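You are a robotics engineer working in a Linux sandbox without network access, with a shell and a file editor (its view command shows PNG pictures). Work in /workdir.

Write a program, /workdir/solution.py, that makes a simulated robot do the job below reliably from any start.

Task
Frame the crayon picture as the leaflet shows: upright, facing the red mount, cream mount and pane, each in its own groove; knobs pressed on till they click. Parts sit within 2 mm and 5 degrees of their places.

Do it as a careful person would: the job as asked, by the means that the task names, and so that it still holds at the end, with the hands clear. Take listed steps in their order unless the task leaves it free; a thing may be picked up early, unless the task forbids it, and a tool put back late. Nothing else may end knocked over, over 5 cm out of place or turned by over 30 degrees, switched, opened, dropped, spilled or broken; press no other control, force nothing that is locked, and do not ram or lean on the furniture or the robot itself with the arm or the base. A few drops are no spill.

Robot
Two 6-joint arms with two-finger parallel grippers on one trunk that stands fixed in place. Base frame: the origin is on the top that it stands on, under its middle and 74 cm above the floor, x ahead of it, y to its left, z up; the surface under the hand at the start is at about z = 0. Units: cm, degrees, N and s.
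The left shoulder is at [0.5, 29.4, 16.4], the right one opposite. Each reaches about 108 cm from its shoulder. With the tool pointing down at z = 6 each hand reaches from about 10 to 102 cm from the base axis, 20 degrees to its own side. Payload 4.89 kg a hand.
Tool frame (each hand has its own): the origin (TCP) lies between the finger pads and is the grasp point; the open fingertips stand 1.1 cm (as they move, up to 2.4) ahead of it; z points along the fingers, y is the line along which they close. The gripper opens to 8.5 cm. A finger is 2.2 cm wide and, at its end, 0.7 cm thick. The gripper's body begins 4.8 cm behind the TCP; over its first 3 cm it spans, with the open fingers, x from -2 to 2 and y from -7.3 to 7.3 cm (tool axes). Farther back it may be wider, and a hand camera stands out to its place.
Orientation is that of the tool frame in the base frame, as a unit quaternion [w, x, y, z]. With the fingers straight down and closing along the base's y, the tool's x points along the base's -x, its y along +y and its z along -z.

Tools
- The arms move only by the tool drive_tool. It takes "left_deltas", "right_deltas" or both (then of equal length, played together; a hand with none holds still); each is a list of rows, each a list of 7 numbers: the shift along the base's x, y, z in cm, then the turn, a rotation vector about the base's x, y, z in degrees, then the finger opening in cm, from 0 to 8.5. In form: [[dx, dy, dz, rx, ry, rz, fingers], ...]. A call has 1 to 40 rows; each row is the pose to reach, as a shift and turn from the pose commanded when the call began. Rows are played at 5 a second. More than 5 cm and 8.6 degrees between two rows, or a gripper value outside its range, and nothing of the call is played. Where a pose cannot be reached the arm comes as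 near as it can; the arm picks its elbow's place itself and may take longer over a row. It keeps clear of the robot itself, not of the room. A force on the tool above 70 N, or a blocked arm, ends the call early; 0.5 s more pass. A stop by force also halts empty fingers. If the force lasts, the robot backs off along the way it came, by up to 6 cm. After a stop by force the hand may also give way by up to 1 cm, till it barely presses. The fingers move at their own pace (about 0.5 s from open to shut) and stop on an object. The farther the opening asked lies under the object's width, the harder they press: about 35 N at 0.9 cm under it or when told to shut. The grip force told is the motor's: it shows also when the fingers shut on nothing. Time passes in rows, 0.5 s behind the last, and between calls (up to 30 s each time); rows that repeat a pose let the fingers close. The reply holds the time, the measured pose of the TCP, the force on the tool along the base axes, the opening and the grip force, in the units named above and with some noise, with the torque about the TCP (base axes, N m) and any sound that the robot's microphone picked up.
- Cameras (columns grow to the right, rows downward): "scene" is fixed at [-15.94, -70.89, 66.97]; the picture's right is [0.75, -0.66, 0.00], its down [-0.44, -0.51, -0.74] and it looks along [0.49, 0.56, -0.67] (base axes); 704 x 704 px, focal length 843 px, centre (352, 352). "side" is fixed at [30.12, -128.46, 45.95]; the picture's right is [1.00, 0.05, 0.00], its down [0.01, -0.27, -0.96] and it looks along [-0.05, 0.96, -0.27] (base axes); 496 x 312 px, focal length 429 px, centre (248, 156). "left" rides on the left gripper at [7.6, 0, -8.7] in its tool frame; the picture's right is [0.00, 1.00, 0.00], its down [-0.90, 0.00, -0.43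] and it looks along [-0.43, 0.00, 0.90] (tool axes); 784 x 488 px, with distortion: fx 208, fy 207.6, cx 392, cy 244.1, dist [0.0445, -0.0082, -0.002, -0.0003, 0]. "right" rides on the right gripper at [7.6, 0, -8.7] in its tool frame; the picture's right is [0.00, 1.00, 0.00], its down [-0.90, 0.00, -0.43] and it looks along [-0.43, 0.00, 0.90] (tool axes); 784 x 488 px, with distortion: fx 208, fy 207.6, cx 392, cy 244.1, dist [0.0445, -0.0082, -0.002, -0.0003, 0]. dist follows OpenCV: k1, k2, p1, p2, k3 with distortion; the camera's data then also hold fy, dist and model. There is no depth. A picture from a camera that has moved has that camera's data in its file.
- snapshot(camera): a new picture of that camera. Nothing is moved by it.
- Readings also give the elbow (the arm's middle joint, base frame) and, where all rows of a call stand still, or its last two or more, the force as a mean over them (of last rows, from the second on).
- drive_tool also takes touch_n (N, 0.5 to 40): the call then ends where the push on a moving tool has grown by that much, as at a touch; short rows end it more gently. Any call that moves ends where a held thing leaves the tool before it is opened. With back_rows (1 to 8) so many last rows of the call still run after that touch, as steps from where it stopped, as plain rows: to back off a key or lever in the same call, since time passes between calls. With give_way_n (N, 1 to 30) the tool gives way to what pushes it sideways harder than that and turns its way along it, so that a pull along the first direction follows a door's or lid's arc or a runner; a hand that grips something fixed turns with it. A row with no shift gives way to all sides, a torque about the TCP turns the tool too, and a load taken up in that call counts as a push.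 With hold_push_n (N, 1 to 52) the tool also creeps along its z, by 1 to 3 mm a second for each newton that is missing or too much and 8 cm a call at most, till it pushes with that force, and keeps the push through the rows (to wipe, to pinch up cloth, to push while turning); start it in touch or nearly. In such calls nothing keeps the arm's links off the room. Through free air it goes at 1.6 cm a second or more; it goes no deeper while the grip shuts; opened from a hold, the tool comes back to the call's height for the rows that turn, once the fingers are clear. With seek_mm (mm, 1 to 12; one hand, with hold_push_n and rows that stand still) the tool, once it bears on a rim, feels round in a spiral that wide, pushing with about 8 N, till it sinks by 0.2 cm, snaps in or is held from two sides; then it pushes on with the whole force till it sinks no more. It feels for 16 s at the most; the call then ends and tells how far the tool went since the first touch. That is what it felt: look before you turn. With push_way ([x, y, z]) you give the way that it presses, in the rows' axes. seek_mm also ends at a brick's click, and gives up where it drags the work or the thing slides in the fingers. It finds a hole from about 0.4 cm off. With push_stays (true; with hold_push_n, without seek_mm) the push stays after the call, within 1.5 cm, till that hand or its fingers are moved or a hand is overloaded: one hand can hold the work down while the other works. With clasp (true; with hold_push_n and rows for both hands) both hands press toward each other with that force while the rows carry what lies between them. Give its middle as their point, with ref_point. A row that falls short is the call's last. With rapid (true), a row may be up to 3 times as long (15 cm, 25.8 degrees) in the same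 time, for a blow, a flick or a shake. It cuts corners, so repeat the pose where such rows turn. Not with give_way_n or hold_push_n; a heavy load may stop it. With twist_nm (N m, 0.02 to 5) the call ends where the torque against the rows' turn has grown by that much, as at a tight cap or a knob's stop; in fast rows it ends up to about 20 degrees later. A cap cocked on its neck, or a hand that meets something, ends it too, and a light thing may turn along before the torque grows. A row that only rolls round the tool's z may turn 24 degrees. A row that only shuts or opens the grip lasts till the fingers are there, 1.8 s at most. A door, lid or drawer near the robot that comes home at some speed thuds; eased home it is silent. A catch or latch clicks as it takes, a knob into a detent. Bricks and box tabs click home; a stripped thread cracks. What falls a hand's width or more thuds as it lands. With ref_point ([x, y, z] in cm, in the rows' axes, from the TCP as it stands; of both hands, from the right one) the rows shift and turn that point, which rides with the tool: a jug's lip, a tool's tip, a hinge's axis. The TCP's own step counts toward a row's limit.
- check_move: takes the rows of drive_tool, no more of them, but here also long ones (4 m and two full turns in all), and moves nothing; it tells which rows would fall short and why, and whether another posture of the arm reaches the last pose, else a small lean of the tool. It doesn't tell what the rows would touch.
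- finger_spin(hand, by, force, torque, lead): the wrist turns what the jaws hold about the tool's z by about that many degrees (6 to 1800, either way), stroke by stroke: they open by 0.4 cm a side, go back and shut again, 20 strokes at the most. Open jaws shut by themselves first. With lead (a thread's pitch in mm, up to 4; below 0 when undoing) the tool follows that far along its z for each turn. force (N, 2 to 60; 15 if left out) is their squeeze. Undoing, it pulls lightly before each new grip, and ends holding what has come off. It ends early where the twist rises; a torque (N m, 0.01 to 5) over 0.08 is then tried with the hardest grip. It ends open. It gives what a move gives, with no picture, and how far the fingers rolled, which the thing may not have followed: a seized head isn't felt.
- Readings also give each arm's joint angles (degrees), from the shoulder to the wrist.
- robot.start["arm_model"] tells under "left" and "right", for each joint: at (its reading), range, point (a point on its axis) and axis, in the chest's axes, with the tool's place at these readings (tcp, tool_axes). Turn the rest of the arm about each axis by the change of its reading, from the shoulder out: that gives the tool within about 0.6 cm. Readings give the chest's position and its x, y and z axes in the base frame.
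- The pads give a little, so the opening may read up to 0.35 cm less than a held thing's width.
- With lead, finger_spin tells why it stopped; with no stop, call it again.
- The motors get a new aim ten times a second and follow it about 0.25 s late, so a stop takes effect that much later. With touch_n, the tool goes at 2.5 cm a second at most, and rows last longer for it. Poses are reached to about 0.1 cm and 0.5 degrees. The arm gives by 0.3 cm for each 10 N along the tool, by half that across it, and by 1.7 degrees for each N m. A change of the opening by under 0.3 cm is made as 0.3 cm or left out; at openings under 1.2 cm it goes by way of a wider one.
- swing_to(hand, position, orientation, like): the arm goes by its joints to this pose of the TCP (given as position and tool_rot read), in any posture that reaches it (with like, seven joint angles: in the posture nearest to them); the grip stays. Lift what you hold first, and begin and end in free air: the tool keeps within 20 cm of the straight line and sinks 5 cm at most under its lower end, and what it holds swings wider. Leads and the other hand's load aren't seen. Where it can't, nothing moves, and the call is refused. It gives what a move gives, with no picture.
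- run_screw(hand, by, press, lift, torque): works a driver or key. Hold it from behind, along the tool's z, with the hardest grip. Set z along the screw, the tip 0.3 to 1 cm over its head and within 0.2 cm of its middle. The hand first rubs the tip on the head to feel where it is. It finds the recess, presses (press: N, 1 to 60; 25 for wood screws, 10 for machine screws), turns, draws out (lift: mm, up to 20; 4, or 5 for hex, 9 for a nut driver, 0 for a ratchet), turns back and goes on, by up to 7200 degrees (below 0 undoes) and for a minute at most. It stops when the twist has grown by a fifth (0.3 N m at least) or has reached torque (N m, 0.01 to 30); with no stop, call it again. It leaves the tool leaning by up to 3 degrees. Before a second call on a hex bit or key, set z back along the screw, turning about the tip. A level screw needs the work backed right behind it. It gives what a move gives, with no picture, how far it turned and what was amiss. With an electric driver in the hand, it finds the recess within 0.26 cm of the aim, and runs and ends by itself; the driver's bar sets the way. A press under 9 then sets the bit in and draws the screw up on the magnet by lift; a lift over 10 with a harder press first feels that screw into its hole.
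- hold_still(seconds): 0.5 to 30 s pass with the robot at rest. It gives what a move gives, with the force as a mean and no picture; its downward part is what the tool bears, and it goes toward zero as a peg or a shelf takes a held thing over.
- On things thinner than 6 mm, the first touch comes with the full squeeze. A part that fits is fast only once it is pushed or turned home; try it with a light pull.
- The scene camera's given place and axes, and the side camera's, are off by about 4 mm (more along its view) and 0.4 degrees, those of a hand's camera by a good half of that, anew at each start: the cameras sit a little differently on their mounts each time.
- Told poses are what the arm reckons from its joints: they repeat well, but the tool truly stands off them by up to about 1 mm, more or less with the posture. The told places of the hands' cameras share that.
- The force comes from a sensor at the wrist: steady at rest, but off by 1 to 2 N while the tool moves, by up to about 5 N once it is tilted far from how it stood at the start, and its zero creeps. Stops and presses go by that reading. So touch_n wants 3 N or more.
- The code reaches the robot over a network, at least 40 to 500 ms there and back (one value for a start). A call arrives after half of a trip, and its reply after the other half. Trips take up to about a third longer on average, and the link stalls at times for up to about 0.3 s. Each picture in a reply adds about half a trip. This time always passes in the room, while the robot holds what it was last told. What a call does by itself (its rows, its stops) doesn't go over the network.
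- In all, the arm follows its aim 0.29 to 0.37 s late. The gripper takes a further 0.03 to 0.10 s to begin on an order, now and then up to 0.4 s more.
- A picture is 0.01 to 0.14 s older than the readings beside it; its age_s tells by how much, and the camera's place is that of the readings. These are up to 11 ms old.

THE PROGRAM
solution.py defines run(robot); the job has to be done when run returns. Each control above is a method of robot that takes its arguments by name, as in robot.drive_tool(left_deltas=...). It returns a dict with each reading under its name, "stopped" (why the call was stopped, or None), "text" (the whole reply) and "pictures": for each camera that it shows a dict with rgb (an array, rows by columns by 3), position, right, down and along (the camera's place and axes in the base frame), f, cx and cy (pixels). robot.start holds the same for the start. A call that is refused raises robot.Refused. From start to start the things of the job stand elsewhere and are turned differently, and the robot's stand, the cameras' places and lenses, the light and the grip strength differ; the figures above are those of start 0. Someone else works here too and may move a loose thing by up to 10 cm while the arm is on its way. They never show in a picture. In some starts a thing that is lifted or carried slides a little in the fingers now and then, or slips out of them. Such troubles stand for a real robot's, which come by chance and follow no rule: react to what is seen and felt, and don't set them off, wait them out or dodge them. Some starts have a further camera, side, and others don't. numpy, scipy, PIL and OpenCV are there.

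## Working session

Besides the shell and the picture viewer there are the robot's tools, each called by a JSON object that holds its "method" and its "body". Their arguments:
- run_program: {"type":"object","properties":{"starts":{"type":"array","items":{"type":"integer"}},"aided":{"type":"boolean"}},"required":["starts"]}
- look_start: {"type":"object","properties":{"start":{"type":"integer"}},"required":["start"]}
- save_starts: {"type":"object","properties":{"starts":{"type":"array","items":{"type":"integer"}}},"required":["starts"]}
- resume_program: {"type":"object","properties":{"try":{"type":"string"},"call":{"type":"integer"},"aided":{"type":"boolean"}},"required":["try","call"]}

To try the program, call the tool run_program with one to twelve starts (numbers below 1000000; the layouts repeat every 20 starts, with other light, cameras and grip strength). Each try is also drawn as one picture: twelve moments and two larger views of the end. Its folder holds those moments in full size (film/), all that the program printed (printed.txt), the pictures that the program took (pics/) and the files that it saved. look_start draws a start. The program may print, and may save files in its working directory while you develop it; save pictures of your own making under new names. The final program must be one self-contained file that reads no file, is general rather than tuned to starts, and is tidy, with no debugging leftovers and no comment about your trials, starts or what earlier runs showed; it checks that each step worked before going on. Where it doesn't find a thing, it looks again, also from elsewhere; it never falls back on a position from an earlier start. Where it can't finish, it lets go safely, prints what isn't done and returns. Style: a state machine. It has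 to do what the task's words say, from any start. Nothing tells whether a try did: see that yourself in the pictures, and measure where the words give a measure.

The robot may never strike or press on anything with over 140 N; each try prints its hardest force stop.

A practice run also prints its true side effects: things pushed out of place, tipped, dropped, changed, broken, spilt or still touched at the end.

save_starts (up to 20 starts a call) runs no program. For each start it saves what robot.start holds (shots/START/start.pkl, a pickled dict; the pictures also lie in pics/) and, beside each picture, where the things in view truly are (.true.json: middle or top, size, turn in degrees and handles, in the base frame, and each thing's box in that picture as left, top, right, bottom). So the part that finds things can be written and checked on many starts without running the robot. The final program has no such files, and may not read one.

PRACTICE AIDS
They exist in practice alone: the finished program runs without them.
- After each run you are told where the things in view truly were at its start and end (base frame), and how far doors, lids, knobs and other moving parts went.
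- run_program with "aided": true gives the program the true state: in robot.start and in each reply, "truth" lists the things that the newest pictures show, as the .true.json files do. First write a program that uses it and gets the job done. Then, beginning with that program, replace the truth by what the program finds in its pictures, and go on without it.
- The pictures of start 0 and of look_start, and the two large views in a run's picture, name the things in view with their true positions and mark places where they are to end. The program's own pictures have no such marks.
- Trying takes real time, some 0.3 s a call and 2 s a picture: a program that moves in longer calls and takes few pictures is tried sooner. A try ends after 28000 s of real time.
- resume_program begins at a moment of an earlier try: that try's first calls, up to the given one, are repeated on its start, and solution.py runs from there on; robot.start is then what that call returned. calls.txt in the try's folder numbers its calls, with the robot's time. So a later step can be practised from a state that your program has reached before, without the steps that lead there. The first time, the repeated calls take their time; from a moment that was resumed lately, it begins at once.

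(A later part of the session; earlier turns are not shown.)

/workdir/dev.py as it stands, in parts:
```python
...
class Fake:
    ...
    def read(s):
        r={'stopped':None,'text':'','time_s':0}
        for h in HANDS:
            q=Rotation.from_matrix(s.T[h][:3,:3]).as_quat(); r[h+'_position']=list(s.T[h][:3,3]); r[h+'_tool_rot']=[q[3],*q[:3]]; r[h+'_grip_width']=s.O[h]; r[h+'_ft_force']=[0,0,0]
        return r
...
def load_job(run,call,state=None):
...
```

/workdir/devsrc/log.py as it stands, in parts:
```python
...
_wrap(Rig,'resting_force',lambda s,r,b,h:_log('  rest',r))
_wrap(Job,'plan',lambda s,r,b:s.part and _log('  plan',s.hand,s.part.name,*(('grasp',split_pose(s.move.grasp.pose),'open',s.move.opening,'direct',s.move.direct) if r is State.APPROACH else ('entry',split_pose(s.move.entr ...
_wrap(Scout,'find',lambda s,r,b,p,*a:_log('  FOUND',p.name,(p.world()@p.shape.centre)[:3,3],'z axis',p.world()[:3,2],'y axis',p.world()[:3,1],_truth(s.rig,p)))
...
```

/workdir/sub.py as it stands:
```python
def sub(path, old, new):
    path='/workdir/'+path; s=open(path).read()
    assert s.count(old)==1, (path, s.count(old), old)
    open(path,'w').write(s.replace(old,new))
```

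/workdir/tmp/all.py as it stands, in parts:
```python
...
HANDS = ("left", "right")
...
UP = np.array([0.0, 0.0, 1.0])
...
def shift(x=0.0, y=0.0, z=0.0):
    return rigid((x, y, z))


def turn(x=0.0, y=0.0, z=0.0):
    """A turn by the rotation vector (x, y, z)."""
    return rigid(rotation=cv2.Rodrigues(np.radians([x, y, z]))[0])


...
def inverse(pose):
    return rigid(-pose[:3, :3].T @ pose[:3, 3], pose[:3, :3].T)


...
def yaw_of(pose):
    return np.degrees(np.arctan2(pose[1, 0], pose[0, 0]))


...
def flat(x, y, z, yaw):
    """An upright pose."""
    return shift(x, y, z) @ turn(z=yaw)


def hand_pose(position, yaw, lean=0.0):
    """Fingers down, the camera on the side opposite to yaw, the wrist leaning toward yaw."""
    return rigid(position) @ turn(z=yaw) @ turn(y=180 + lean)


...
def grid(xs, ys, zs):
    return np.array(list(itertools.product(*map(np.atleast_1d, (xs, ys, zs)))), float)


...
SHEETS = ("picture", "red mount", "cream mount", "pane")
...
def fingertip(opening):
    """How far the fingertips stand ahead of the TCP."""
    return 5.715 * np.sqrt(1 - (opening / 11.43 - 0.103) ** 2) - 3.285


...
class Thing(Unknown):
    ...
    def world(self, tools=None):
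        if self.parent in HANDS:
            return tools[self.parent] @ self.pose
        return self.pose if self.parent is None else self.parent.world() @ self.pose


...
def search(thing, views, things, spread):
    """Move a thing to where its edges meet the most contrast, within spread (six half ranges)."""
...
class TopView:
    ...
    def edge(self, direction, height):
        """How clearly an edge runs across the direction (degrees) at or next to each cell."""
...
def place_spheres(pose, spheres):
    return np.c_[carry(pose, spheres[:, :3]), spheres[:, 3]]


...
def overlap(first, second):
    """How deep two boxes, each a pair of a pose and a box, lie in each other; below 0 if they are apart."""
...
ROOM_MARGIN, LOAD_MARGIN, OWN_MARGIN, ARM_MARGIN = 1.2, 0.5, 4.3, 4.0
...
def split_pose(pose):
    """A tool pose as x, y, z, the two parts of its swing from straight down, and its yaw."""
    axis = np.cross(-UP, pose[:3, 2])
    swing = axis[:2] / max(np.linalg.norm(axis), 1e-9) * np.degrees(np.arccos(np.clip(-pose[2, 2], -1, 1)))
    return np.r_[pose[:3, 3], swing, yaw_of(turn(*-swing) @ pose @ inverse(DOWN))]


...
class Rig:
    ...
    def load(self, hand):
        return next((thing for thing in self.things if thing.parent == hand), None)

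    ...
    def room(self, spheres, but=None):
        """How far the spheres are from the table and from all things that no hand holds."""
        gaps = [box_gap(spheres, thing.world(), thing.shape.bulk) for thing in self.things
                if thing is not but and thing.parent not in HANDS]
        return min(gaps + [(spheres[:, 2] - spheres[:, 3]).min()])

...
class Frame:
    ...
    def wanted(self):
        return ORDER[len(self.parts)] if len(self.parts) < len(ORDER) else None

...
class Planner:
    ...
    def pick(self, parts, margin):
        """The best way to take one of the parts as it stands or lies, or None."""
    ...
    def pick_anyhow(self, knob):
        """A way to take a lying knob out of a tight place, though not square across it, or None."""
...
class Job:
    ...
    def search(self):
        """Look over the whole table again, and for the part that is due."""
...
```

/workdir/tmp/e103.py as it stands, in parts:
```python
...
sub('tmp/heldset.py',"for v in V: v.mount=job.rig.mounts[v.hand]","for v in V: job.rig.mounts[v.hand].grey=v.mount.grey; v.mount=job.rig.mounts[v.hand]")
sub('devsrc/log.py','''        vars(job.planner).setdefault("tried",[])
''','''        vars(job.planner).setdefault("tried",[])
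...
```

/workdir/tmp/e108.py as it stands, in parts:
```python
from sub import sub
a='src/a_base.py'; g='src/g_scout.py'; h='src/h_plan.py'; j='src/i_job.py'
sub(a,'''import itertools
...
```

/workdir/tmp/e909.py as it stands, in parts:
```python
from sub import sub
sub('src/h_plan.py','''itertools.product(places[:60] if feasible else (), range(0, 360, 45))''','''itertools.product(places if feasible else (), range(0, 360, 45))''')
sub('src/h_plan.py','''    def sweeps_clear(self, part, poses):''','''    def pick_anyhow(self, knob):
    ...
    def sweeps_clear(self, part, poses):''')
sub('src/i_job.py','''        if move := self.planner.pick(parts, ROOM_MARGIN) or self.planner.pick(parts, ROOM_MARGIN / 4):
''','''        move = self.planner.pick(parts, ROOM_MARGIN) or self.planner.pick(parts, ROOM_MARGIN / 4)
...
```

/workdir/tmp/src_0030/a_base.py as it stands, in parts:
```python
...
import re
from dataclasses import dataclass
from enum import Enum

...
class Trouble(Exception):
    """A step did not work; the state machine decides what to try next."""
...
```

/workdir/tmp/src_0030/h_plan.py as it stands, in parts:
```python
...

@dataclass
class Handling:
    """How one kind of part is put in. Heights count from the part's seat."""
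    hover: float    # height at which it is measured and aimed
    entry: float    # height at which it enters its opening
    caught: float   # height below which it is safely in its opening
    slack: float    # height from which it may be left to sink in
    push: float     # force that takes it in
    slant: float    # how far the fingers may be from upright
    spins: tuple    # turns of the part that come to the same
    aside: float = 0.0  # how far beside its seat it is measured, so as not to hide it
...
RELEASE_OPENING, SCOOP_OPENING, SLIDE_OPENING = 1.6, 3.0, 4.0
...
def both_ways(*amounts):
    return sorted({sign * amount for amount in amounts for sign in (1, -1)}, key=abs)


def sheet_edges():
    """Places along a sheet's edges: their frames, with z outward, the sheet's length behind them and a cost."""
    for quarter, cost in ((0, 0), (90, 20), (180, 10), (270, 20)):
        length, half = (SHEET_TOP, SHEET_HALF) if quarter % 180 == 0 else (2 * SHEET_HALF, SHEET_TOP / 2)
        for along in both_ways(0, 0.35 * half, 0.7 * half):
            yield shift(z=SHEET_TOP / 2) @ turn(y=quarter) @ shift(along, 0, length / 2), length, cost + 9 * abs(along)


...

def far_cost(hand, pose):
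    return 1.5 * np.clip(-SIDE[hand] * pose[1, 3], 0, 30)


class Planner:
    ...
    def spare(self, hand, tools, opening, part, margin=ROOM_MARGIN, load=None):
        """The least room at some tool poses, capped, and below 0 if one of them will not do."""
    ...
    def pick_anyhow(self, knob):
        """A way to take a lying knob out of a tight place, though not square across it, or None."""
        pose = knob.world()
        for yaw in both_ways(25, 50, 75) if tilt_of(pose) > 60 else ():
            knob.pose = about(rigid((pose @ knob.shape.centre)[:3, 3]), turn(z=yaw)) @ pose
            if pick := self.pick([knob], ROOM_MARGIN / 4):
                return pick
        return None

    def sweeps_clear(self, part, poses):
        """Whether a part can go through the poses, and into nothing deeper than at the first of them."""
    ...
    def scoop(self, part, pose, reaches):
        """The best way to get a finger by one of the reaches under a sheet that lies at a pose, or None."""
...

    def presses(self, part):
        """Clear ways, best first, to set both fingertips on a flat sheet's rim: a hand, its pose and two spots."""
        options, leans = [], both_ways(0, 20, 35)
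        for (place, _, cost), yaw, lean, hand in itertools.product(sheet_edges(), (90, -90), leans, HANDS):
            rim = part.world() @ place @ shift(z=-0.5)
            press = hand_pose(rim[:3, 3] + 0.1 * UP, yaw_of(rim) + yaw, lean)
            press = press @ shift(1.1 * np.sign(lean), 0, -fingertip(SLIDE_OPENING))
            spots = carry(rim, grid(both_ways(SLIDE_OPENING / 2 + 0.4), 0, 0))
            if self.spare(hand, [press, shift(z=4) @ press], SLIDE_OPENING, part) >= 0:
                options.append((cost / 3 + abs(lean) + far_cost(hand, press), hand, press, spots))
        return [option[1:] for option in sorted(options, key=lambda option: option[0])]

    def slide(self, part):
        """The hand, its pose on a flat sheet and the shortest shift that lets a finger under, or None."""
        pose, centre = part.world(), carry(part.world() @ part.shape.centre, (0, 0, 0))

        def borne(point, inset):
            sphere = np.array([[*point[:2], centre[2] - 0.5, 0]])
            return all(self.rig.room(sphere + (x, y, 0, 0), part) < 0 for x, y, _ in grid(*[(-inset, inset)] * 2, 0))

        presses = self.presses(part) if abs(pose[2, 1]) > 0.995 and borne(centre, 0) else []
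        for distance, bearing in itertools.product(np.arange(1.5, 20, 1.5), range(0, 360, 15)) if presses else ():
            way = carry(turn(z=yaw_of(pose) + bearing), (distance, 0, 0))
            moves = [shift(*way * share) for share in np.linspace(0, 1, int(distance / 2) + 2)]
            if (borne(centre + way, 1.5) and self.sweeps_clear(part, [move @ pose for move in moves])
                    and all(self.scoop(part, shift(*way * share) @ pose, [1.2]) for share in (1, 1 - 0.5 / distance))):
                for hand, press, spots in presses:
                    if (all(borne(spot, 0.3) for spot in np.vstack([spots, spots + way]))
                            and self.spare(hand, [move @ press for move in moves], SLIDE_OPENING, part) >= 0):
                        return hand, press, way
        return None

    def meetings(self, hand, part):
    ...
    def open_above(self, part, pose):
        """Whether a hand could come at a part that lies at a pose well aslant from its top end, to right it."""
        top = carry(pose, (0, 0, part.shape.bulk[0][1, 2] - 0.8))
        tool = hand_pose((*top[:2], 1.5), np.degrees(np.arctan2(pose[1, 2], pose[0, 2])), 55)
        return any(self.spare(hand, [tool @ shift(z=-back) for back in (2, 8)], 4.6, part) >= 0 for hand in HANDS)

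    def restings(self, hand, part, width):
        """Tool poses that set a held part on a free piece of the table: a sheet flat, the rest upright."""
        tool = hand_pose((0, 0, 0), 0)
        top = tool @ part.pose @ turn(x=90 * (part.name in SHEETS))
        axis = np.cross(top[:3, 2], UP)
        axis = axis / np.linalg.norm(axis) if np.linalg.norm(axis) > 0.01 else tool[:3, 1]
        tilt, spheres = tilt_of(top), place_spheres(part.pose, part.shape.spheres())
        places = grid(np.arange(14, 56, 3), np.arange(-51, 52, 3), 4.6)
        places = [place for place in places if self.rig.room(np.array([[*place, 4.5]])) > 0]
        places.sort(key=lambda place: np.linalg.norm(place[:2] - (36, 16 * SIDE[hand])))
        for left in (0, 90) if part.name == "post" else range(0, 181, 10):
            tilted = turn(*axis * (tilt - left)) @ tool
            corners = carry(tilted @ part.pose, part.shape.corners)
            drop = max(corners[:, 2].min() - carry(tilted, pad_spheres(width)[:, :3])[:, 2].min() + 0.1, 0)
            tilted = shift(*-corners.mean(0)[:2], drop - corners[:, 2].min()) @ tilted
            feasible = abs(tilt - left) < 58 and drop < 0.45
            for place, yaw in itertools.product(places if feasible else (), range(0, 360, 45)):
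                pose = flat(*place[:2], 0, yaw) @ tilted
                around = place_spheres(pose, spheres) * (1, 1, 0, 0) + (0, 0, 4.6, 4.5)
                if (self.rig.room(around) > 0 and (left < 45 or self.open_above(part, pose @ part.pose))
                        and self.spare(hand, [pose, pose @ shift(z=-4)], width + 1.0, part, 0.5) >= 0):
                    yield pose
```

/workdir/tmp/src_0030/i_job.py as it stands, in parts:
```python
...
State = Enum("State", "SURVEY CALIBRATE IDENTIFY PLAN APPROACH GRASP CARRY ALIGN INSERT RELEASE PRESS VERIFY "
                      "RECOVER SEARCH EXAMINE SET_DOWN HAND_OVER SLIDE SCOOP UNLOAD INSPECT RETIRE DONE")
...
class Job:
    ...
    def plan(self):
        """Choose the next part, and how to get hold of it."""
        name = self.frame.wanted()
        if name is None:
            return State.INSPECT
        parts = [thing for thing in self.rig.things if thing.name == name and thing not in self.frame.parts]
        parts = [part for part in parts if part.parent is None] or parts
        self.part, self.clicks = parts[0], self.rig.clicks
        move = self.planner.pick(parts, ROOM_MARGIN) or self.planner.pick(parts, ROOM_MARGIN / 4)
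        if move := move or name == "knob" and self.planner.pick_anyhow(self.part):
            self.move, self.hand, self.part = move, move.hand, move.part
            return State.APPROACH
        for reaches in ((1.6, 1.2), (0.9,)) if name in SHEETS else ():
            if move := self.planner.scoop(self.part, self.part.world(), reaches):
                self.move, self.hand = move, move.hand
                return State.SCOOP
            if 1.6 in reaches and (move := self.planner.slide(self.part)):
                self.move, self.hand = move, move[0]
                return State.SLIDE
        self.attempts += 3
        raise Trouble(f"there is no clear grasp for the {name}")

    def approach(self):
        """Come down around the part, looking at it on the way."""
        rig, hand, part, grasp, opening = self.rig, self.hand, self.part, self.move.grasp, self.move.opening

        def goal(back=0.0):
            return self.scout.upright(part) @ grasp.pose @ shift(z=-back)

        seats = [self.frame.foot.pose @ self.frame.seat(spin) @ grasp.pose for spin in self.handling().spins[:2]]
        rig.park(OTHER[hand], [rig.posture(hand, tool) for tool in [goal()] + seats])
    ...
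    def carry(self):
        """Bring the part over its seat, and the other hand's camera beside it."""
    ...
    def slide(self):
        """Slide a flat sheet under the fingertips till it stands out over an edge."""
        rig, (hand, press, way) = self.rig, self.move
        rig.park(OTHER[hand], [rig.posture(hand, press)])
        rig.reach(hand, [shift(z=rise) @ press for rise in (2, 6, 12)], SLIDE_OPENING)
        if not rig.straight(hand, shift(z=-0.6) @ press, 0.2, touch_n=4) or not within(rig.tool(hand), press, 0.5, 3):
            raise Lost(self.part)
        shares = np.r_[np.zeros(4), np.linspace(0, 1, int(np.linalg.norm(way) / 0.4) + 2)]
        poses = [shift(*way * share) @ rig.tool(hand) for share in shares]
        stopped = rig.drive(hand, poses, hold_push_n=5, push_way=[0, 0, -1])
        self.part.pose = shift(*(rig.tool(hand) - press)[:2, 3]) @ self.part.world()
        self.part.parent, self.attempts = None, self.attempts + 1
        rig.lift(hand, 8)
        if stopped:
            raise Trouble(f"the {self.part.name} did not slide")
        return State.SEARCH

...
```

View /workdir/runs/052_start534/film.png

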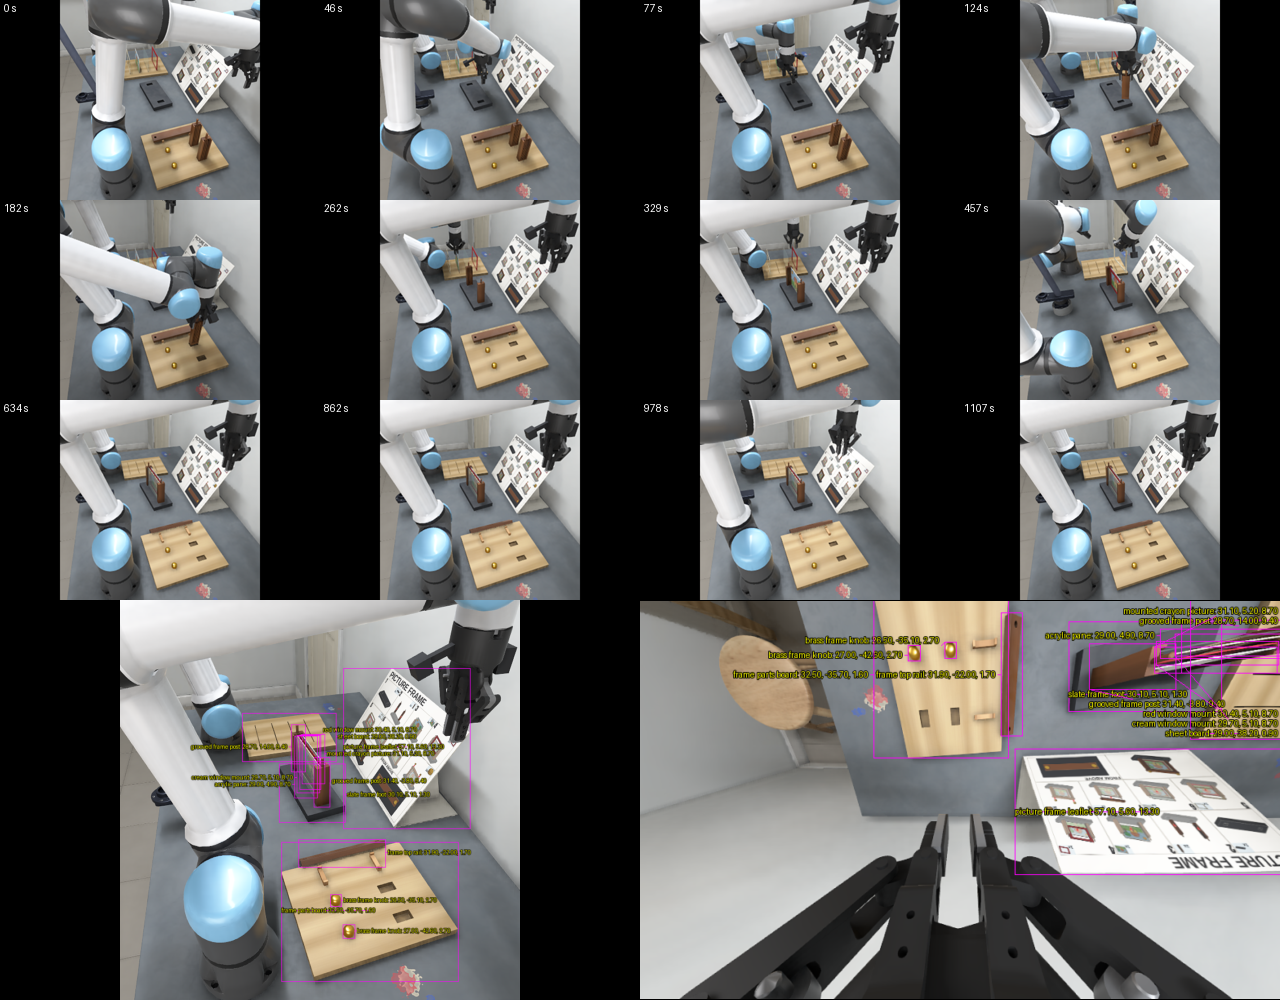

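```bash
cd /workdir && cat > tmp/e910.py <<'E'
from sub import sub
sub('src/h_plan.py','''    def presses(self, part):
        """Clear ways, best first, to set both fingertips on a flat sheet's rim: a hand, its pose and two spots."""
        options, leans = [], both_ways(0, 20, 35)
        for (place, _, cost), yaw, lean, hand in itertools.product(sheet_edges(), (90, -90), leans, HANDS):
            rim = part.world() @ place @ shift(z=-0.5)
            press = hand_pose(rim[:3, 3] + 0.1 * UP, yaw_of(rim) + yaw, lean)
            press = press @ shift(1.1 * np.sign(lean), 0, -fingertip(SLIDE_OPENING))
            spots = carry(rim, grid(both_ways(SLIDE_OPENING / 2 + 0.4), 0, 0))
            if self.spare(hand, [press, shift(z=4) @ press], SLIDE_OPENING, part) >= 0:
                options.append((cost / 3 + abs(lean) + far_cost(hand, press), hand, press, spots))
        return [option[1:] for option in sorted(options, key=lambda option: option[0])]

    def slide(self, part):
        """The hand, its pose on a flat sheet and the shortest shift that lets a finger under, or None."""
        pose, centre = part.world(), carry(part.world() @ part.shape.centre, (0, 0, 0))

        def borne(point, inset):
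            sphere = np.array([[*point[:2], centre[2] - 0.5, 0]])
            return all(self.rig.room(sphere + (x, y, 0, 0), part) < 0 for x, y, _ in grid(*[(-inset, inset)] * 2, 0))

        presses = self.presses(part) if abs(pose[2, 1]) > 0.995 and borne(centre, 0) else []
        for distance, bearing in itertools.product(np.arange(1.5, 20, 1.5), range(0, 360, 15)) if presses else ():
            way = carry(turn(z=yaw_of(pose) + bearing), (distance, 0, 0))
            moves = [shift(*way * share) for share in np.linspace(0, 1, int(distance / 2) + 2)]
            if (borne(centre + way, 1.5) and self.sweeps_clear(part, [move @ pose for move in moves])
                    and all(self.scoop(part, shift(*way * share) @ pose, [1.2]) for share in (1, 1 - 0.5 / distance))):
                for hand, press, spots in presses:
                    if (all(borne(spot, 0.3) for spot in np.vstack([spots, spots + way]))
                            and self.spare(hand, [move @ press for move in moves], SLIDE_OPENING, part) >= 0):
                        return hand, press, way
        return None
''','''    def presses(self, part, lines):
        """Clear ways, best first, to set both fingertips on a part: a hand, its pose and the two spots.

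        Each of the lines is a frame whose x lies on the part's upper face, with a cost.
        """
        options = []
        for (line, cost), yaw, lean, hand in itertools.product(lines, (90, -90), both_ways(0, 20, 35), HANDS):
            press = hand_pose(line[:3, 3], yaw_of(line) + yaw, lean)
            press = press @ shift(1.1 * np.sign(lean), 0, -fingertip(SLIDE_OPENING))
            spots = carry(line, grid(both_ways(SLIDE_OPENING / 2 + 0.4), 0, 0))
            if self.spare(hand, [press, shift(z=4) @ press], SLIDE_OPENING, part) >= 0:
                options.append((cost + abs(lean) + far_cost(hand, press), hand, press, spots))
        return [option[1:] for option in sorted(options, key=lambda option: option[0])]

    def slides(self, part, presses, serves):
        """Clear ways, shortest first, to slide a part by a shift that serves: one of the presses, and the shift."""
        pose = part.world()
        for distance, bearing in itertools.product(np.arange(1.5, 20, 1.5), range(0, 360, 15)) if presses else ():
            way = carry(turn(z=yaw_of(pose) + bearing), (distance, 0, 0))
            moves = [shift(*way * share) for share in np.linspace(0, 1, int(distance / 2) + 2)]
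            if self.sweeps_clear(part, [move @ pose for move in moves]) and serves(way):
                for hand, press, spots in presses:
                    if self.spare(hand, [move @ press for move in moves], SLIDE_OPENING, part) >= 0:
                        yield hand, press, spots, way

    def slide_over_edge(self, sheet):
        """The hand, its pose on a flat sheet and the shortest shift that lets a finger under, or None."""
        pose, centre = sheet.world(), carry(sheet.world() @ sheet.shape.centre, (0, 0, 0))

        def borne(point, inset):
            sphere = np.array([[*point[:2], centre[2] - 0.5, 0]])
            return all(self.rig.room(sphere + (x, y, 0, 0), sheet) < 0 for x, y, _ in grid(*[(-inset, inset)] * 2, 0))

        def serves(way):
            poses = [shift(*way * (1 - short / np.linalg.norm(way))) @ pose for short in (0, 0.5)]
            return borne(centre + way, 1.5) and all(self.scoop(sheet, there, [1.2]) for there in poses)

        rims = [(shift(z=0.1) @ pose @ place @ shift(z=-0.5), cost / 3) for place, _, cost in sheet_edges()]
        presses = self.presses(sheet, rims) if abs(pose[2, 1]) > 0.995 and borne(centre, 0) else []
        return next(((hand, press, way) for hand, press, spots, way in self.slides(sheet, presses, serves)
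                     if all(borne(spot, 0.3) for spot in np.vstack([spots, spots + way]))), None)

    def slide_free(self, part):
        """The hand, its pose on a part that lies in a tight place and the shortest shift to free table, or None."""
        pose, half = part.world() @ part.shape.centre, np.ptp(part.shape.bulk[0], axis=0) / 2
        along, spheres = pose[:3, half.argmax()], place_spheres(part.world(), part.shape.spheres())
        top, tip = pose[:3, 3] + UP * (np.abs(pose[2, :3]) @ np.minimum(half, 2.7)), SLIDE_OPENING / 2 + 0.35
        if part.name == "knob":
            lines = [(flat(*pose[:2, 3], min(top[2], pose[2, 3] + 1.1), yaw) @ shift(tip), 0)
                     for yaw in range(0, 360, 45)]
        else:
            lines = [(flat(*top + out * along, np.degrees(np.arctan2(along[1], along[0]))), 3 * abs(out))
                     for out in both_ways(0, 3) if abs(along[2]) < 0.5]
        presses = self.presses(part, lines) if top[2] < 7 else []
        slides = self.slides(part, presses, lambda way: self.on_free_table(spheres + (*way, 0), part))
        return next(((hand, press, way) for hand, press, _, way in slides), None)

    def on_free_table(self, spheres, part):
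        """Whether a part with these spheres would have room for the fingers all round."""
        inside = np.all(spheres[:, 0] > 8) and np.all(np.abs(spheres[:, 1]) < 62)
        return inside and self.rig.room(spheres * (1, 1, 0, 0) + (0, 0, 4.6, 4.5), part) > 0
''')
sub('src/h_plan.py','''                around = place_spheres(pose, spheres) * (1, 1, 0, 0) + (0, 0, 4.6, 4.5)
                if (self.rig.room(around) > 0 and (left < 45 or self.open_above(part, pose @ part.pose))
                        and self.spare(hand, [pose, pose @ shift(z=-4)], width + 1.0, part, 0.5) >= 0):''','''                if (self.on_free_table(place_spheres(pose, spheres), part)
                        and (left < 45 or self.open_above(part, pose @ part.pose))
                        and self.spare(hand, [pose, pose @ shift(z=-4)], width + 1.0, part, 0.5) >= 0):''')
sub('src/h_plan.py','''        places = grid(np.arange(14, 56, 3), np.arange(-51, 52, 3), 4.6)
        places = [place for place in places if self.rig.room(np.array([[*place, 4.5]])) > 0]
''','''        places = grid(np.arange(14, 56, 3), np.arange(-51, 52, 3), 0)
        places = [place for place in places if self.on_free_table(np.array([[*place, 0]]), part)]
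''')
sub('src/i_job.py','''            if 1.6 in reaches and (move := self.planner.slide(self.part)):
                self.move, self.hand = move, move[0]
                return State.SLIDE
''','''            if 1.6 in reaches and (move := self.planner.slide_over_edge(self.part)):
                self.move, self.hand = move, move[0]
                return State.SLIDE
        if name not in SHEETS and (move := self.planner.slide_free(self.part)):
            self.move, self.hand = move, move[0]
            return State.SLIDE
''')
sub('src/i_job.py','''"""Slide a flat sheet under the fingertips till it stands out over an edge."""''','''"""Slide a part under the fingertips to where it can be taken."""''')
E
./py tmp/e910.py && grep -n "def load_job" -A14 dev.py && cat > tmp/dr1.py <<'E'
from dev import *
import time
j=load_job('052_start534',266)
t=time.time(); m=j.planner.slide_free(j.part); print(time.time()-t, m[0], split_pose(m[1]), m[2])
E
./py tmp/dr1.py; cat tmp/kn6.py
```

```text
135:def load_job(run,call,state=None):
136-    S=pickle.load(open(glob.glob('/workdir/runs/*'+run)[-1]+'/states.pkl','rb'))
137-    n,st,data=[s for s in S if s[0]==call and (state is None or s[1]==state)][0]
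138-    fake=Fake()
139-    class U(pickle.Unpickler):
140-        def persistent_load(s,p): return globals()[p[1]] if p[0]=='c' else SHAPES[p[1]] if p[0]=='s' else fake
141-    job=U(io.BytesIO(data)).load()
142-    fake.T=job.rig.tools(); fake.O={h:job.rig.opening(h) for h in HANDS}
143-    return job
0.8690192699432373 right [ 31.953 -21.937   5.627  -0.     -0.    -86.053] [0.863 4.417 0.   ]
from dev import *
import sys,time
run,call=sys.argv[1],int(sys.argv[2])
job=load_job(run,call,'plan'); rig,P=job.rig,job.planner; P.tried=[]
kn=[t for t in rig.things if t.name=='knob' and t not in job.frame.parts]; kn=([t for t in kn if t.parent is None] or kn)[0]; kn.parent=None
print([(t.name,t.pose[:2,3].round(0).tolist(),round(yaw_of(t.pose))) for t in rig.things[:4]])
H={0:0.85,90:1.09,120:1.07,170:0.88}
ch=np.random.default_rng(int(sys.argv[3]))
for n in range(int(sys.argv[4])):
    while True:
        xy=ch.uniform((18,-42),(50,5)); tilt=ch.choice([90,120,170,170]); yaw=ch.uniform(0,360)
        z=next((z for z in (0,1.8,2.6) if rig.room(np.array([[*xy,z+1.3,1.2]]),kn)>0),None)
        if z is not None and (z==0 or rig.room(np.array([[*xy,z-0.5,0]]),kn)<-0.4): break
    out=[]
    for step in range(5):
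        kn.parent=None; kn.pose=flat(*xy,z+H[tilt],yaw)@turn(y=tilt)@inverse(kn.shape.centre)
        t0=time.time(); m=P.pick([kn],ROOM_MARGIN) or P.pick([kn],ROOM_MARGIN/4)
        if not m: out.append('%s z%.1f tilt %d: NO GRASP'%(xy.round(0),z,tilt)); break
        tool=kn.pose@m.grasp.pose; c=inverse(m.grasp.pose)@kn.shape.centre
        s='%s z%.1f tilt %d: %s slant %.0f lean %.0f x %.1f d %.2f'%(xy.round(0),z,tilt,m.hand,slant(tool),slant(m.grasp.pose),c[0,3],fingertip(2.2)-c[2,3])
        if m.direct: out.append(s+' DIRECT'); break
        kn.pose,kn.parent=inverse(m.grasp.pose),m.hand; kn.pose=between_pads(kn)
        r=next(P.restings(m.hand,kn,2.2),None)
        if r is None: out.append(s+' NO REST'); break
        w=r@kn.pose; left=tilt_of(w); out.append(s+' -> slant %.0f left %.0f h %.2f (%.0fs)'%(slant(r),left,(w@kn.shape.centre)[2,3],time.time()-t0))
        xy=(w@kn.shape.centre)[:2,3]; z=0; yaw=np.degrees(np.arctan2(w[1,2],w[0,2])); tilt=0 if left<45 else 120 if left<130 else 170
    print('\n   '.join(out),flush=True)
```

```bash
cd /workdir && cat > tmp/dr2.py <<'E'
from dev import *
import sys,time
run,name,seed,n=sys.argv[1],sys.argv[2],int(sys.argv[3]),int(sys.argv[4])
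S=pickle.load(open(glob.glob('/workdir/runs/*'+run)[-1]+'/states.pkl','rb'))
for c,st,_ in S:
    if st=='plan':
        job=load_job(run,c,'plan')
        if job.frame.wanted()==name and (name!='post' or len(job.frame.parts)==1): break
rig,P=job.rig,job.planner
p=[t for t in rig.things if t.name==name and t not in job.frame.parts][0]; p.parent=None
print([(t.name,t.pose[:2,3].round(0).tolist(),round(yaw_of(t.pose))) for t in rig.things[:4]])
ch=np.random.default_rng(seed); half=np.ptp(p.shape.bulk[0],axis=0)/2; bases=[rig.things[0],rig.things[2]]
others=[(t.world(),e) for t in rig.things if t is not p for e in t.shape.bulk]
cnt={}
for k in range(n):
    while True:
        b=bases[ch.integers(2)]; hb=np.ptp(b.shape.bulk[0],axis=0)/2; q=ch.integers(4)
        E=b.pose@turn(z=90*q)@shift(hb[q%2],ch.uniform(-1,1)*hb[1-q%2],0)   # x outward
        lie={'rail':turn(z=90),'post':turn(x=90),'knob':turn(z=ch.uniform(0,360))@turn(y=ch.choice([0,90,120,170]))}[name]
        roll=ch.choice([0,0,90,ch.uniform(25,65)]) if name!='knob' else 0
        R=turn(z=ch.normal(0,6)*(roll in (0,90)))@turn(y=roll)@lie
        pose=E@R@inverse(p.shape.centre); low=carry(pose,p.shape.corners)[:,2].min()
        pose=shift(z=-low if name!='knob' else 1.0-(pose@p.shape.centre)[2,3])@pose
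        out=E[:3,0]
        d=next((d for d in np.arange(0,6,0.05) if overlap((shift(*out*d)@pose,p.shape.bulk[0]),(b.pose,b.shape.bulk[0]))<(0 if name!='knob' else 0.25)),None)
        pose=shift(*out*(d+ch.uniform(0,0.8)*(roll in (0,90))))@pose; c=(pose@p.shape.centre)[:3,3]
        if 14<c[0]<52 and -45<c[1]<30 and all(overlap((pose,p.shape.bulk[0]),o)<0.3 for o in others): break
    p.pose=pose; t0=time.time()
    m=P.pick([p],ROOM_MARGIN) or P.pick([p],ROOM_MARGIN/4); r='pick' if m else None
    if not m and name=='knob':
        m=P.pick_anyhow(p); r='anyhow' if m else None
        if not m: p.pose=pose
    if not m:
        m=P.slide_free(p); r='slide' if m else 'NONE'
        if m:
            p.pose=shift(*m[2])@pose; m2=P.pick([p],ROOM_MARGIN/4); r+='' if m2 or 0<roll<90 else ' THEN NONE'
    cnt[r]=cnt.get(r,0)+1
    if r!='pick': print(b.name,c.round(0),'roll %.0f'%roll,r,m[2].round(1) if r.startswith('slide') else '','%.0fs'%(time.time()-t0),flush=True)
print(cnt)
E
(./py tmp/dr2.py 051_start514 rail 1 25 > tmp/o1.txt 2>&1; ./py tmp/dr2.py 051_start516 post 1 25 >> tmp/o1.txt 2>&1) & (./py tmp/dr2.py 051_start519 rail 2 25 > tmp/o2.txt 2>&1;  ./py tmp/dr2.py 051_start518 knob 1 16 >> tmp/o2.txt 2>&1); wait; cat tmp/o1.txt tmp/o2.txt
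```

```text
[('foot', [30.0, 5.0], 99), ('leaflet', [47.0, 5.0], 2), ('board', [33.0, -36.0], -86), ('board', [29.0, 38.0], -89)]
foot [23.  3.  2.] roll 47 slide [-4.2  1.6  0. ] 11s
foot [22.  5.  1.] roll 0 slide [-3.  -0.4  0. ] 4s
foot [23.  4.  2.] roll 54 slide [-4.2  1.6  0. ] 12s
board [ 15. -42.   1.] roll 0 NONE  3s
board [ 50. -29.   1.] roll 0 slide [ 3.4 -3.   0. ] 4s
foot [23.  3.  2.] roll 35 slide [-4.2  1.6  0. ] 10s
board [ 16. -44.   2.] roll 90 NONE  6s
board [ 16. -38.   2.] roll 41 NONE  6s
board [ 16. -40.   2.] roll 90 NONE  6s
foot [22.  4.  1.] roll 0 slide [-3.   0.3  0. ] 4s
board [ 33. -22.   2.] roll 57 slide [-0.3  4.5  0. ] 18s
{'pick': 14, 'slide': 7, 'NONE': 4}
[('foot', [29.0, 3.0], 8), ('leaflet', [53.0, 1.0], 0), ('board', [34.0, -21.0], -90), ('board', [33.0, 30.0], -107)]
foot [16. -4.  2.] roll 37 slide [-4.5 -0.6  0. ] 7s
foot [27. 10.  2.] roll 47 slide [-6.9  2.8  0. ] 7s
foot [29. 10.  2.] roll 0 slide [-10.4   1.6   0. ] 4s
foot [29. 10.  2.] roll 54 slide [-11.9   1.5   0. ] 7s
board [ 18. -25.   2.] roll 0 slide [-3.   0.1  0. ] 3s
foot [38. -4.  1.] roll 90 NONE  4s
board [ 51. -15.   2.] roll 0 NONE  5s
foot [27. 10.  2.] roll 35 slide [-6.9  2.8  0. ] 8s
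board [ 51. -14.   2.] roll 0 NONE  4s
board [ 52. -18.   1.] roll 90 NONE  4s
board [ 16. -28.   1.] roll 90 NONE  3s
board [ 17. -21.   2.] roll 41 slide [-3. -0.  0.] 7s
board [ 16. -24.   1.] roll 90 slide [-3.  -0.1  0. ] 4s
{'slide': 8, 'pick': 12, 'NONE': 5}
[('foot', [35.0, -10.0], 18), ('leaflet', [54.0, -7.0], -1), ('board', [33.0, -36.0], -81), ('board', [34.0, 25.0], -97)]
foot [33. -4.  2.] roll 43 slide [0.9 4.4 0. ] 11s
board [ 23. -23.   1.] roll 0 NONE  5s
foot [ 51. -11.   1.] roll 0 NONE  3s
board [ 18. -24.   2.] roll 90 NONE  12s
foot [37. -2.  1.] roll 0 slide [1.  4.4 0. ] 4s
foot [29. -5.  2.] roll 57 slide [0.9 4.4 0. ] 12s
board [ 15. -40.   1.] roll 0 NONE  4s
foot [ 42. -16.   1.] roll 0 NONE  4s
foot [35. -3.  2.] roll 90 slide [1.9 4.1 0. ] 16s
board [ 50. -28.   1.] roll 0 NONE  5s
board [ 19. -24.   1.] roll 0 NONE  6s
{'pick': 14, 'slide': 4, 'NONE': 7}
[('foot', [27.0, 13.0], 3), ('leaflet', [54.0, 4.0], -1), ('board', [34.0, -19.0], -95), ('board', [35.0, 44.0], -88)]
foot [34. 20.  1.] roll 0 slide [-2.8  3.5  0. ] 57s
foot [15. 19.  1.] roll 0 NONE  16s
foot [30.  6.  1.] roll 0 anyhow  17s
board [ 41. -34.   1.] roll 0 anyhow  51s
board [ 17. -22.   1.] roll 0 slide [-2.8  1.1  0. ] 16s
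board [ 17. -26.   1.] roll 0 slide [-2.8  1.2  0. ] 18s
foot [31. 20.  1.] roll 0 anyhow  45s
{'pick': 9, 'slide': 3, 'NONE': 1, 'anyhow': 3}
```

```bash
cd /workdir && grep -n "def slide_free" -A22 src/h_plan.py && cat > tmp/e911.py <<'E'
from sub import sub
sub('src/h_plan.py','''        slides = self.slides(part, presses, lambda way: self.on_free_table(spheres + (*way, 0), part))
        return next(((hand, press, way) for hand, press, _, way in slides), None)
''','''        for freed in (spheres, np.array([[*top, 0]])):  # all of it, or at least its middle
            for hand, press, _, way in self.slides(part, presses, lambda way: self.on_free_table(freed + (*way, 0), part)):
                return hand, press, way
        return None
''')
E
./py tmp/e911.py; sed -i "s/if r!='pick': print(b.name,c.round(0),'roll %.0f'%roll,r,/if r!='pick': print(b.name,c.round(0),'roll %.0f'%roll,r,NP[0],/; s/^cnt={}/cnt={}; NP=[0]; _p=P.presses\ndef pr(*a):\n    r=_p(*a); NP[0]=len(r); return r\nP.presses=pr/" tmp/dr2.py
(./py tmp/dr2.py 051_start516 post 1 25 > tmp/o1.txt 2>&1) & (./py tmp/dr2.py 051_start519 rail 2 25 > tmp/o2.txt 2>&1); wait; cat tmp/o1.txt tmp/o2.txt
```

```text
324:    def slide_free(self, part):
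325-        """The hand, its pose on a part that lies in a tight place and the shortest shift to free table, or None."""
326-        pose, half = part.world() @ part.shape.centre, np.ptp(part.shape.bulk[0], axis=0) / 2
327-        along, spheres = pose[:3, half.argmax()], place_spheres(part.world(), part.shape.spheres())
328-        top, tip = pose[:3, 3] + UP * (np.abs(pose[2, :3]) @ np.minimum(half, 2.7)), SLIDE_OPENING / 2 + 0.35
329-        if part.name == "knob":
330-            lines = [(flat(*pose[:2, 3], min(top[2], pose[2, 3] + 1.1), yaw) @ shift(tip), 0)
331-                     for yaw in range(0, 360, 45)]
332-        else:
333-            lines = [(flat(*top + out * along, np.degrees(np.arctan2(along[1], along[0]))), 3 * abs(out))
334-                     for out in both_ways(0, 3) if abs(along[2]) < 0.5]
335-        presses = self.presses(part, lines) if top[2] < 7 else []
336-        slides = self.slides(part, presses, lambda way: self.on_free_table(spheres + (*way, 0), part))
337-        return next(((hand, press, way) for hand, press, _, way in slides), None)
338-
339-    def on_free_table(self, spheres, part):
340-        """Whether a part with these spheres would have room for the fingers all round."""
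341-        inside = np.all(spheres[:, 0] > 8) and np.all(np.abs(spheres[:, 1]) < 62)
342-        return inside and self.rig.room(spheres * (1, 1, 0, 0) + (0, 0, 4.6, 4.5), part) > 0
343-
344-    def meetings(self, hand, part):
345-        """Poses in the air at which the other hand can take a sheet, each with a grasp that serves at the seat."""
346-        rig, taker, chance, options = self.rig, OTHER[hand], np.random.default_rng(7), []
[('foot', [29.0, 3.0], 8), ('leaflet', [53.0, 1.0], 0), ('board', [34.0, -21.0], -90), ('board', [33.0, 30.0], -107)]
foot [16. -4.  2.] roll 37 slide 8 [-4.5 -0.6  0. ] 7s
foot [27. 10.  2.] roll 47 slide 34 [-6.9  2.8  0. ] 7s
foot [29. 10.  2.] roll 0 slide 41 [-10.4   1.6   0. ] 4s
foot [29. 10.  2.] roll 54 slide 40 [-11.9   1.5   0. ] 7s
board [ 18. -25.   2.] roll 0 slide 6 [-3.   0.1  0. ] 3s
foot [38. -4.  1.] roll 90 slide 57 [7.5 0.  0. ] 9s
board [ 51. -15.   2.] roll 0 NONE 29  9s
foot [27. 10.  2.] roll 35 slide 36 [-6.9  2.8  0. ] 11s
board [ 51. -14.   2.] roll 0 NONE 30  8s
board [ 52. -18.   1.] roll 90 slide 6 [  1.2 -16.5   0. ] 11s
board [ 16. -28.   1.] roll 90 NONE 0  3s
board [ 17. -21.   2.] roll 41 slide 11 [-3. -0.  0.] 7s
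board [ 16. -24.   1.] roll 90 slide 2 [-3.  -0.1  0. ] 5s
{'slide': 10, 'pick': 12, 'NONE': 3}
[('foot', [35.0, -10.0], 18), ('leaflet', [54.0, -7.0], -1), ('board', [33.0, -36.0], -81), ('board', [34.0, 25.0], -97)]
foot [33. -4.  2.] roll 43 slide 21 [0.9 4.4 0. ] 12s
board [ 23. -23.   1.] roll 0 slide 8 [-4.5  0.6  0. ] 7s
foot [ 51. -11.   1.] roll 0 NONE 0  3s
board [ 18. -24.   2.] roll 90 slide 11 [1.8 2.4 0. ] 17s
foot [37. -2.  1.] roll 0 slide 15 [1.  4.4 0. ] 4s
foot [29. -5.  2.] roll 57 slide 19 [0.9 4.4 0. ] 13s
board [ 15. -40.   1.] roll 0 NONE 0  4s
foot [ 42. -16.   1.] roll 0 NONE 21  5s
foot [35. -3.  2.] roll 90 slide 21 [1.9 4.1 0. ] 17s
board [ 50. -28.   1.] roll 0 slide 22 [ 1.7 -4.2  0. ] 4s
board [ 19. -24.   1.] roll 0 slide 8 [-4.5  0.3  0. ] 6s
{'pick': 14, 'slide': 8, 'NONE': 3}
```

```bash
cd /workdir && cat > tmp/e912.py <<'E'
from sub import sub
sub('src/h_plan.py','''def far_cost(hand, pose):''','''@dataclass
class Slide:
    """Both fingertips pressed on a lying part, to take it along by a level shift."""
    hand: str
    press: np.ndarray   # the tool's pose as it touches
    spots: np.ndarray   # where the fingertips bear
    way: np.ndarray = None


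def far_cost(hand, pose):''')
sub('src/h_plan.py','''            if pick := self.pick([knob], ROOM_MARGIN / 4):
                return pick
        return None
''','''            if pick := self.pick([knob], ROOM_MARGIN / 4):
                return pick
        knob.pose = pose
        return None
''')
sub('src/h_plan.py','''        """Clear ways, best first, to set both fingertips on a part: a hand, its pose and the two spots.

        Each of the lines is a frame whose x lies on the part's upper face, with a cost.
        """
''','''        """Clear ways, best first, to set the fingertips along a line on a part; a line is a frame's x, with a cost."""
''')
sub('src/h_plan.py','''                options.append((cost + abs(lean) + far_cost(hand, press), hand, press, spots))
        return [option[1:] for option in sorted(options, key=lambda option: option[0])]
''','''                options.append((cost + abs(lean) + far_cost(hand, press), Slide(hand, press, spots)))
        return [slide for _, slide in sorted(options, key=lambda option: option[0])]
''')
sub('src/h_plan.py','''        """Clear ways, shortest first, to slide a part by a shift that serves: one of the presses, and the shift."""''',
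'''        """Clear ways, shortest first, to slide a part with one of the presses by a shift that serves."""''')
sub('src/h_plan.py','''                for hand, press, spots in presses:
                    if self.spare(hand, [move @ press for move in moves], SLIDE_OPENING, part) >= 0:
                        yield hand, press, spots, way
''','''                for slide in presses:
                    if self.spare(slide.hand, [move @ slide.press for move in moves], SLIDE_OPENING, part) >= 0:
                        yield replace(slide, way=way)
''')
sub('src/h_plan.py','''"""The hand, its pose on a flat sheet and the shortest shift that lets a finger under, or None."""''','''"""The shortest slide of a flat sheet that lets a finger under, or None."""''')
sub('src/h_plan.py','''        return next(((hand, press, way) for hand, press, spots, way in self.slides(sheet, presses, serves)
                     if all(borne(spot, 0.3) for spot in np.vstack([spots, spots + way]))), None)
''','''        return next((slide for slide in self.slides(sheet, presses, serves)
                     if all(borne(spot, 0.3) for spot in np.vstack([slide.spots, slide.spots + slide.way]))), None)
''')
sub('src/h_plan.py','''"""The hand, its pose on a part that lies in a tight place and the shortest shift to free table, or None."""''','''"""The shortest slide out of a tight place that frees all of a part, or at least its middle, or None."""''')
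sub('src/h_plan.py','''        for freed in (spheres, np.array([[*top, 0]])):  # all of it, or at least its middle
            for hand, press, _, way in self.slides(part, presses, lambda way: self.on_free_table(freed + (*way, 0), part)):
                return hand, press, way
        return None
''','''
        def freeing(portion):
            return next(self.slides(part, presses, lambda way: self.on_free_table(portion + (*way, 0), part)), None)

        return freeing(spheres) or freeing(np.array([[*top, 0]]))
''')
sub('src/a_base.py','from dataclasses import dataclass\n','from dataclasses import dataclass, replace\n')
s=open('src/i_job.py').read()
a=s.index('        self.part, self.clicks = parts[0], self.rig.clicks'); b=s.index('    def approach(self):')
s=s[:a]+'''        planner, part = self.planner, parts[0]
        self.part, self.clicks = part, self.rig.clicks
        move = planner.pick(parts, ROOM_MARGIN) or planner.pick(parts, ROOM_MARGIN / 4)
        if name in SHEETS:
            move = (move or planner.scoop(part, part.world(), (1.6, 1.2)) or planner.slide_over_edge(part)
                    or planner.scoop(part, part.world(), (0.9,)))
        else:
            move = move or name == "knob" and planner.pick_anyhow(part) or planner.slide_free(part)
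        if not move:
            self.attempts += 3
            raise Trouble(f"there is no clear grasp for the {name}")
        self.move, self.hand = move, move.hand
        if isinstance(move, Pick):
            self.part = move.part
            return State.APPROACH
        return State.SCOOP if isinstance(move, Scoop) else State.SLIDE

'''+s[b:]
open('src/i_job.py','w').write(s)
sub('src/i_job.py','rig, (hand, press, way) = self.rig, self.move','rig, hand, press, way = self.rig, self.hand, self.move.press, self.move.way')
sub('devsrc/log.py','(s.move[-1],)','(split_pose(s.move.press),s.move.way)')
sub('tmp/dr1.py','m[0], split_pose(m[1]), m[2]','m.hand, split_pose(m.press), m.way')
E
./py tmp/e912.py && sed -i 's/m\[2\]/m.way/g' tmp/dr2.py && ./py tmp/dr1.py && awk 'length>120{print FILENAME": "FNR}' src/*.py; grep -l "== SLIDE" runs/*/log.txt | tail -5; python3 build.py log @052_start534:266:plan
```

```text
0.8514018058776855 right [ 31.953 -21.937   5.627  -0.     -0.    -86.053] [0.863 4.417 0.   ]
runs/038_start201/log.txt
runs/047_start303/log.txt
resume 266 plan
2744 lines
```

```bash
cd /workdir && cat > tmp/dr3.py <<'E'
from dev import *
import time,re
for run in ('038_start201','047_start303'):
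    L=open(glob.glob('runs/*'+run)[0]+'/log.txt').read()
    call=int(re.search(r'== SLIDE.*call (\d+)',L).group(1))
    j=load_job(run,call,'slide'); t=time.time()
    if hasattr(j.planner,'slide_over_edge'): m=j.planner.slide_over_edge(j.part); m=(m.hand,m.press,m.way)
    else: m=j.planner.slide(j.part)
    print(run,'%.0fs'%(time.time()-t),m[0],split_pose(m[1]),m[2])
E
./py tmp/dr3.py & SRC=/workdir/tmp/src_0030 ./py tmp/dr3.py > tmp/o2.txt 2>&1; wait; echo old; cat tmp/o2.txt
```

```text
038_start201 2s left [49.808 31.056  4.486 -3.945 19.607 11.377] [ 0.296 -1.471  0.   ]
047_start303 3s left [  27.718   38.168    4.445  -33.05    11.519 -109.215] [-1.136 -0.98   0.   ]
old
038_start201 2s left [49.808 31.056  4.486 -3.945 19.607 11.377] [ 0.296 -1.471  0.   ]
047_start303 4s left [  27.718   38.168    4.445  -33.05    11.519 -109.215] [-1.136 -0.98   0.   ]
```

{"method": "resume_program", "body": {"try": "052_start534", "call": 266}}

```text
start 534: the program ran to its end; ended at 2286 s after 392 calls; force stops 0; side effects: none; picture: runs/053_start534/film.png
truly, at the start (base frame, cm): slate frame foot middle [30.1, 5.1, 1.3], turned -81.0 degrees; grooved frame post middle [38.4, -34.2, 8.8], turned -86.0 degrees; grooved frame post middle [39.0, -41.7, 8.8], turned -86.0 degrees; frame top rail middle [31.9, -27.7, 3.3], turned 4.0 degrees; mounted crayon picture middle [24.9, 38.1, 6.7], turned -90.0 degrees; red window mount middle [37.4, 38.2, 6.6], turned -90.0 degrees; cream window mount middle [18.8, 38.1, 6.6], turned -90.0 degrees; acrylic pane middle [31.1, 38.2, 6.6], turned -90.0 degrees; brass frame knob middle [26.5, -35.1, 2.7], turned -86.0 degrees; brass frame knob middle [27.0, -42.6, 2.7], turned -86.0 degrees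; picture frame leaflet middle [57.1, 5.6, 13.3], turned -88.0 degrees; frame parts board middle [32.5, -35.7, 1.6], turned -86.0 degrees; sheet board middle [29.0, 38.2, 0.9], turned -90.0 degrees
truly, at the end (base frame, cm): slate frame foot middle [30.1, 5.1, 1.3], turned -81.0 degrees; grooved frame post middle [28.7, 14.0, 9.4], turned -82.0 degrees; grooved frame post middle [31.4, -3.8, 9.4], turned 98.0 degrees; frame top rail middle [32.0, -21.3, 1.5], turned 4.0 degrees; mounted crayon picture middle [31.1, 5.2, 8.7], turned -81.0 degrees; red window mount middle [30.4, 5.1, 8.7], turned -82.0 degrees; cream window mount middle [29.7, 5.1, 8.7], turned -81.0 degrees; acrylic pane middle [29.0, 4.9, 8.7], turned -81.0 degrees; brass frame knob middle [26.5, -35.1, 2.7], turned -86.0 degrees; brass frame knob middle [27.0, -42.6, 2.7], turned -86.0 degrees; frame parts board middle [32.5, -35.7, 1.6], turned -86.0 degrees; sheet board middle [29.0, 38.2, 0.9], turned -90.0 degrees; picture frame leaflet middle [57.1, 5.6, 13.3], turned -88.0 degrees
Not done: the rail is not put in; the knob is not put in; the knob is not put in
mounted 6 clicks 0
```

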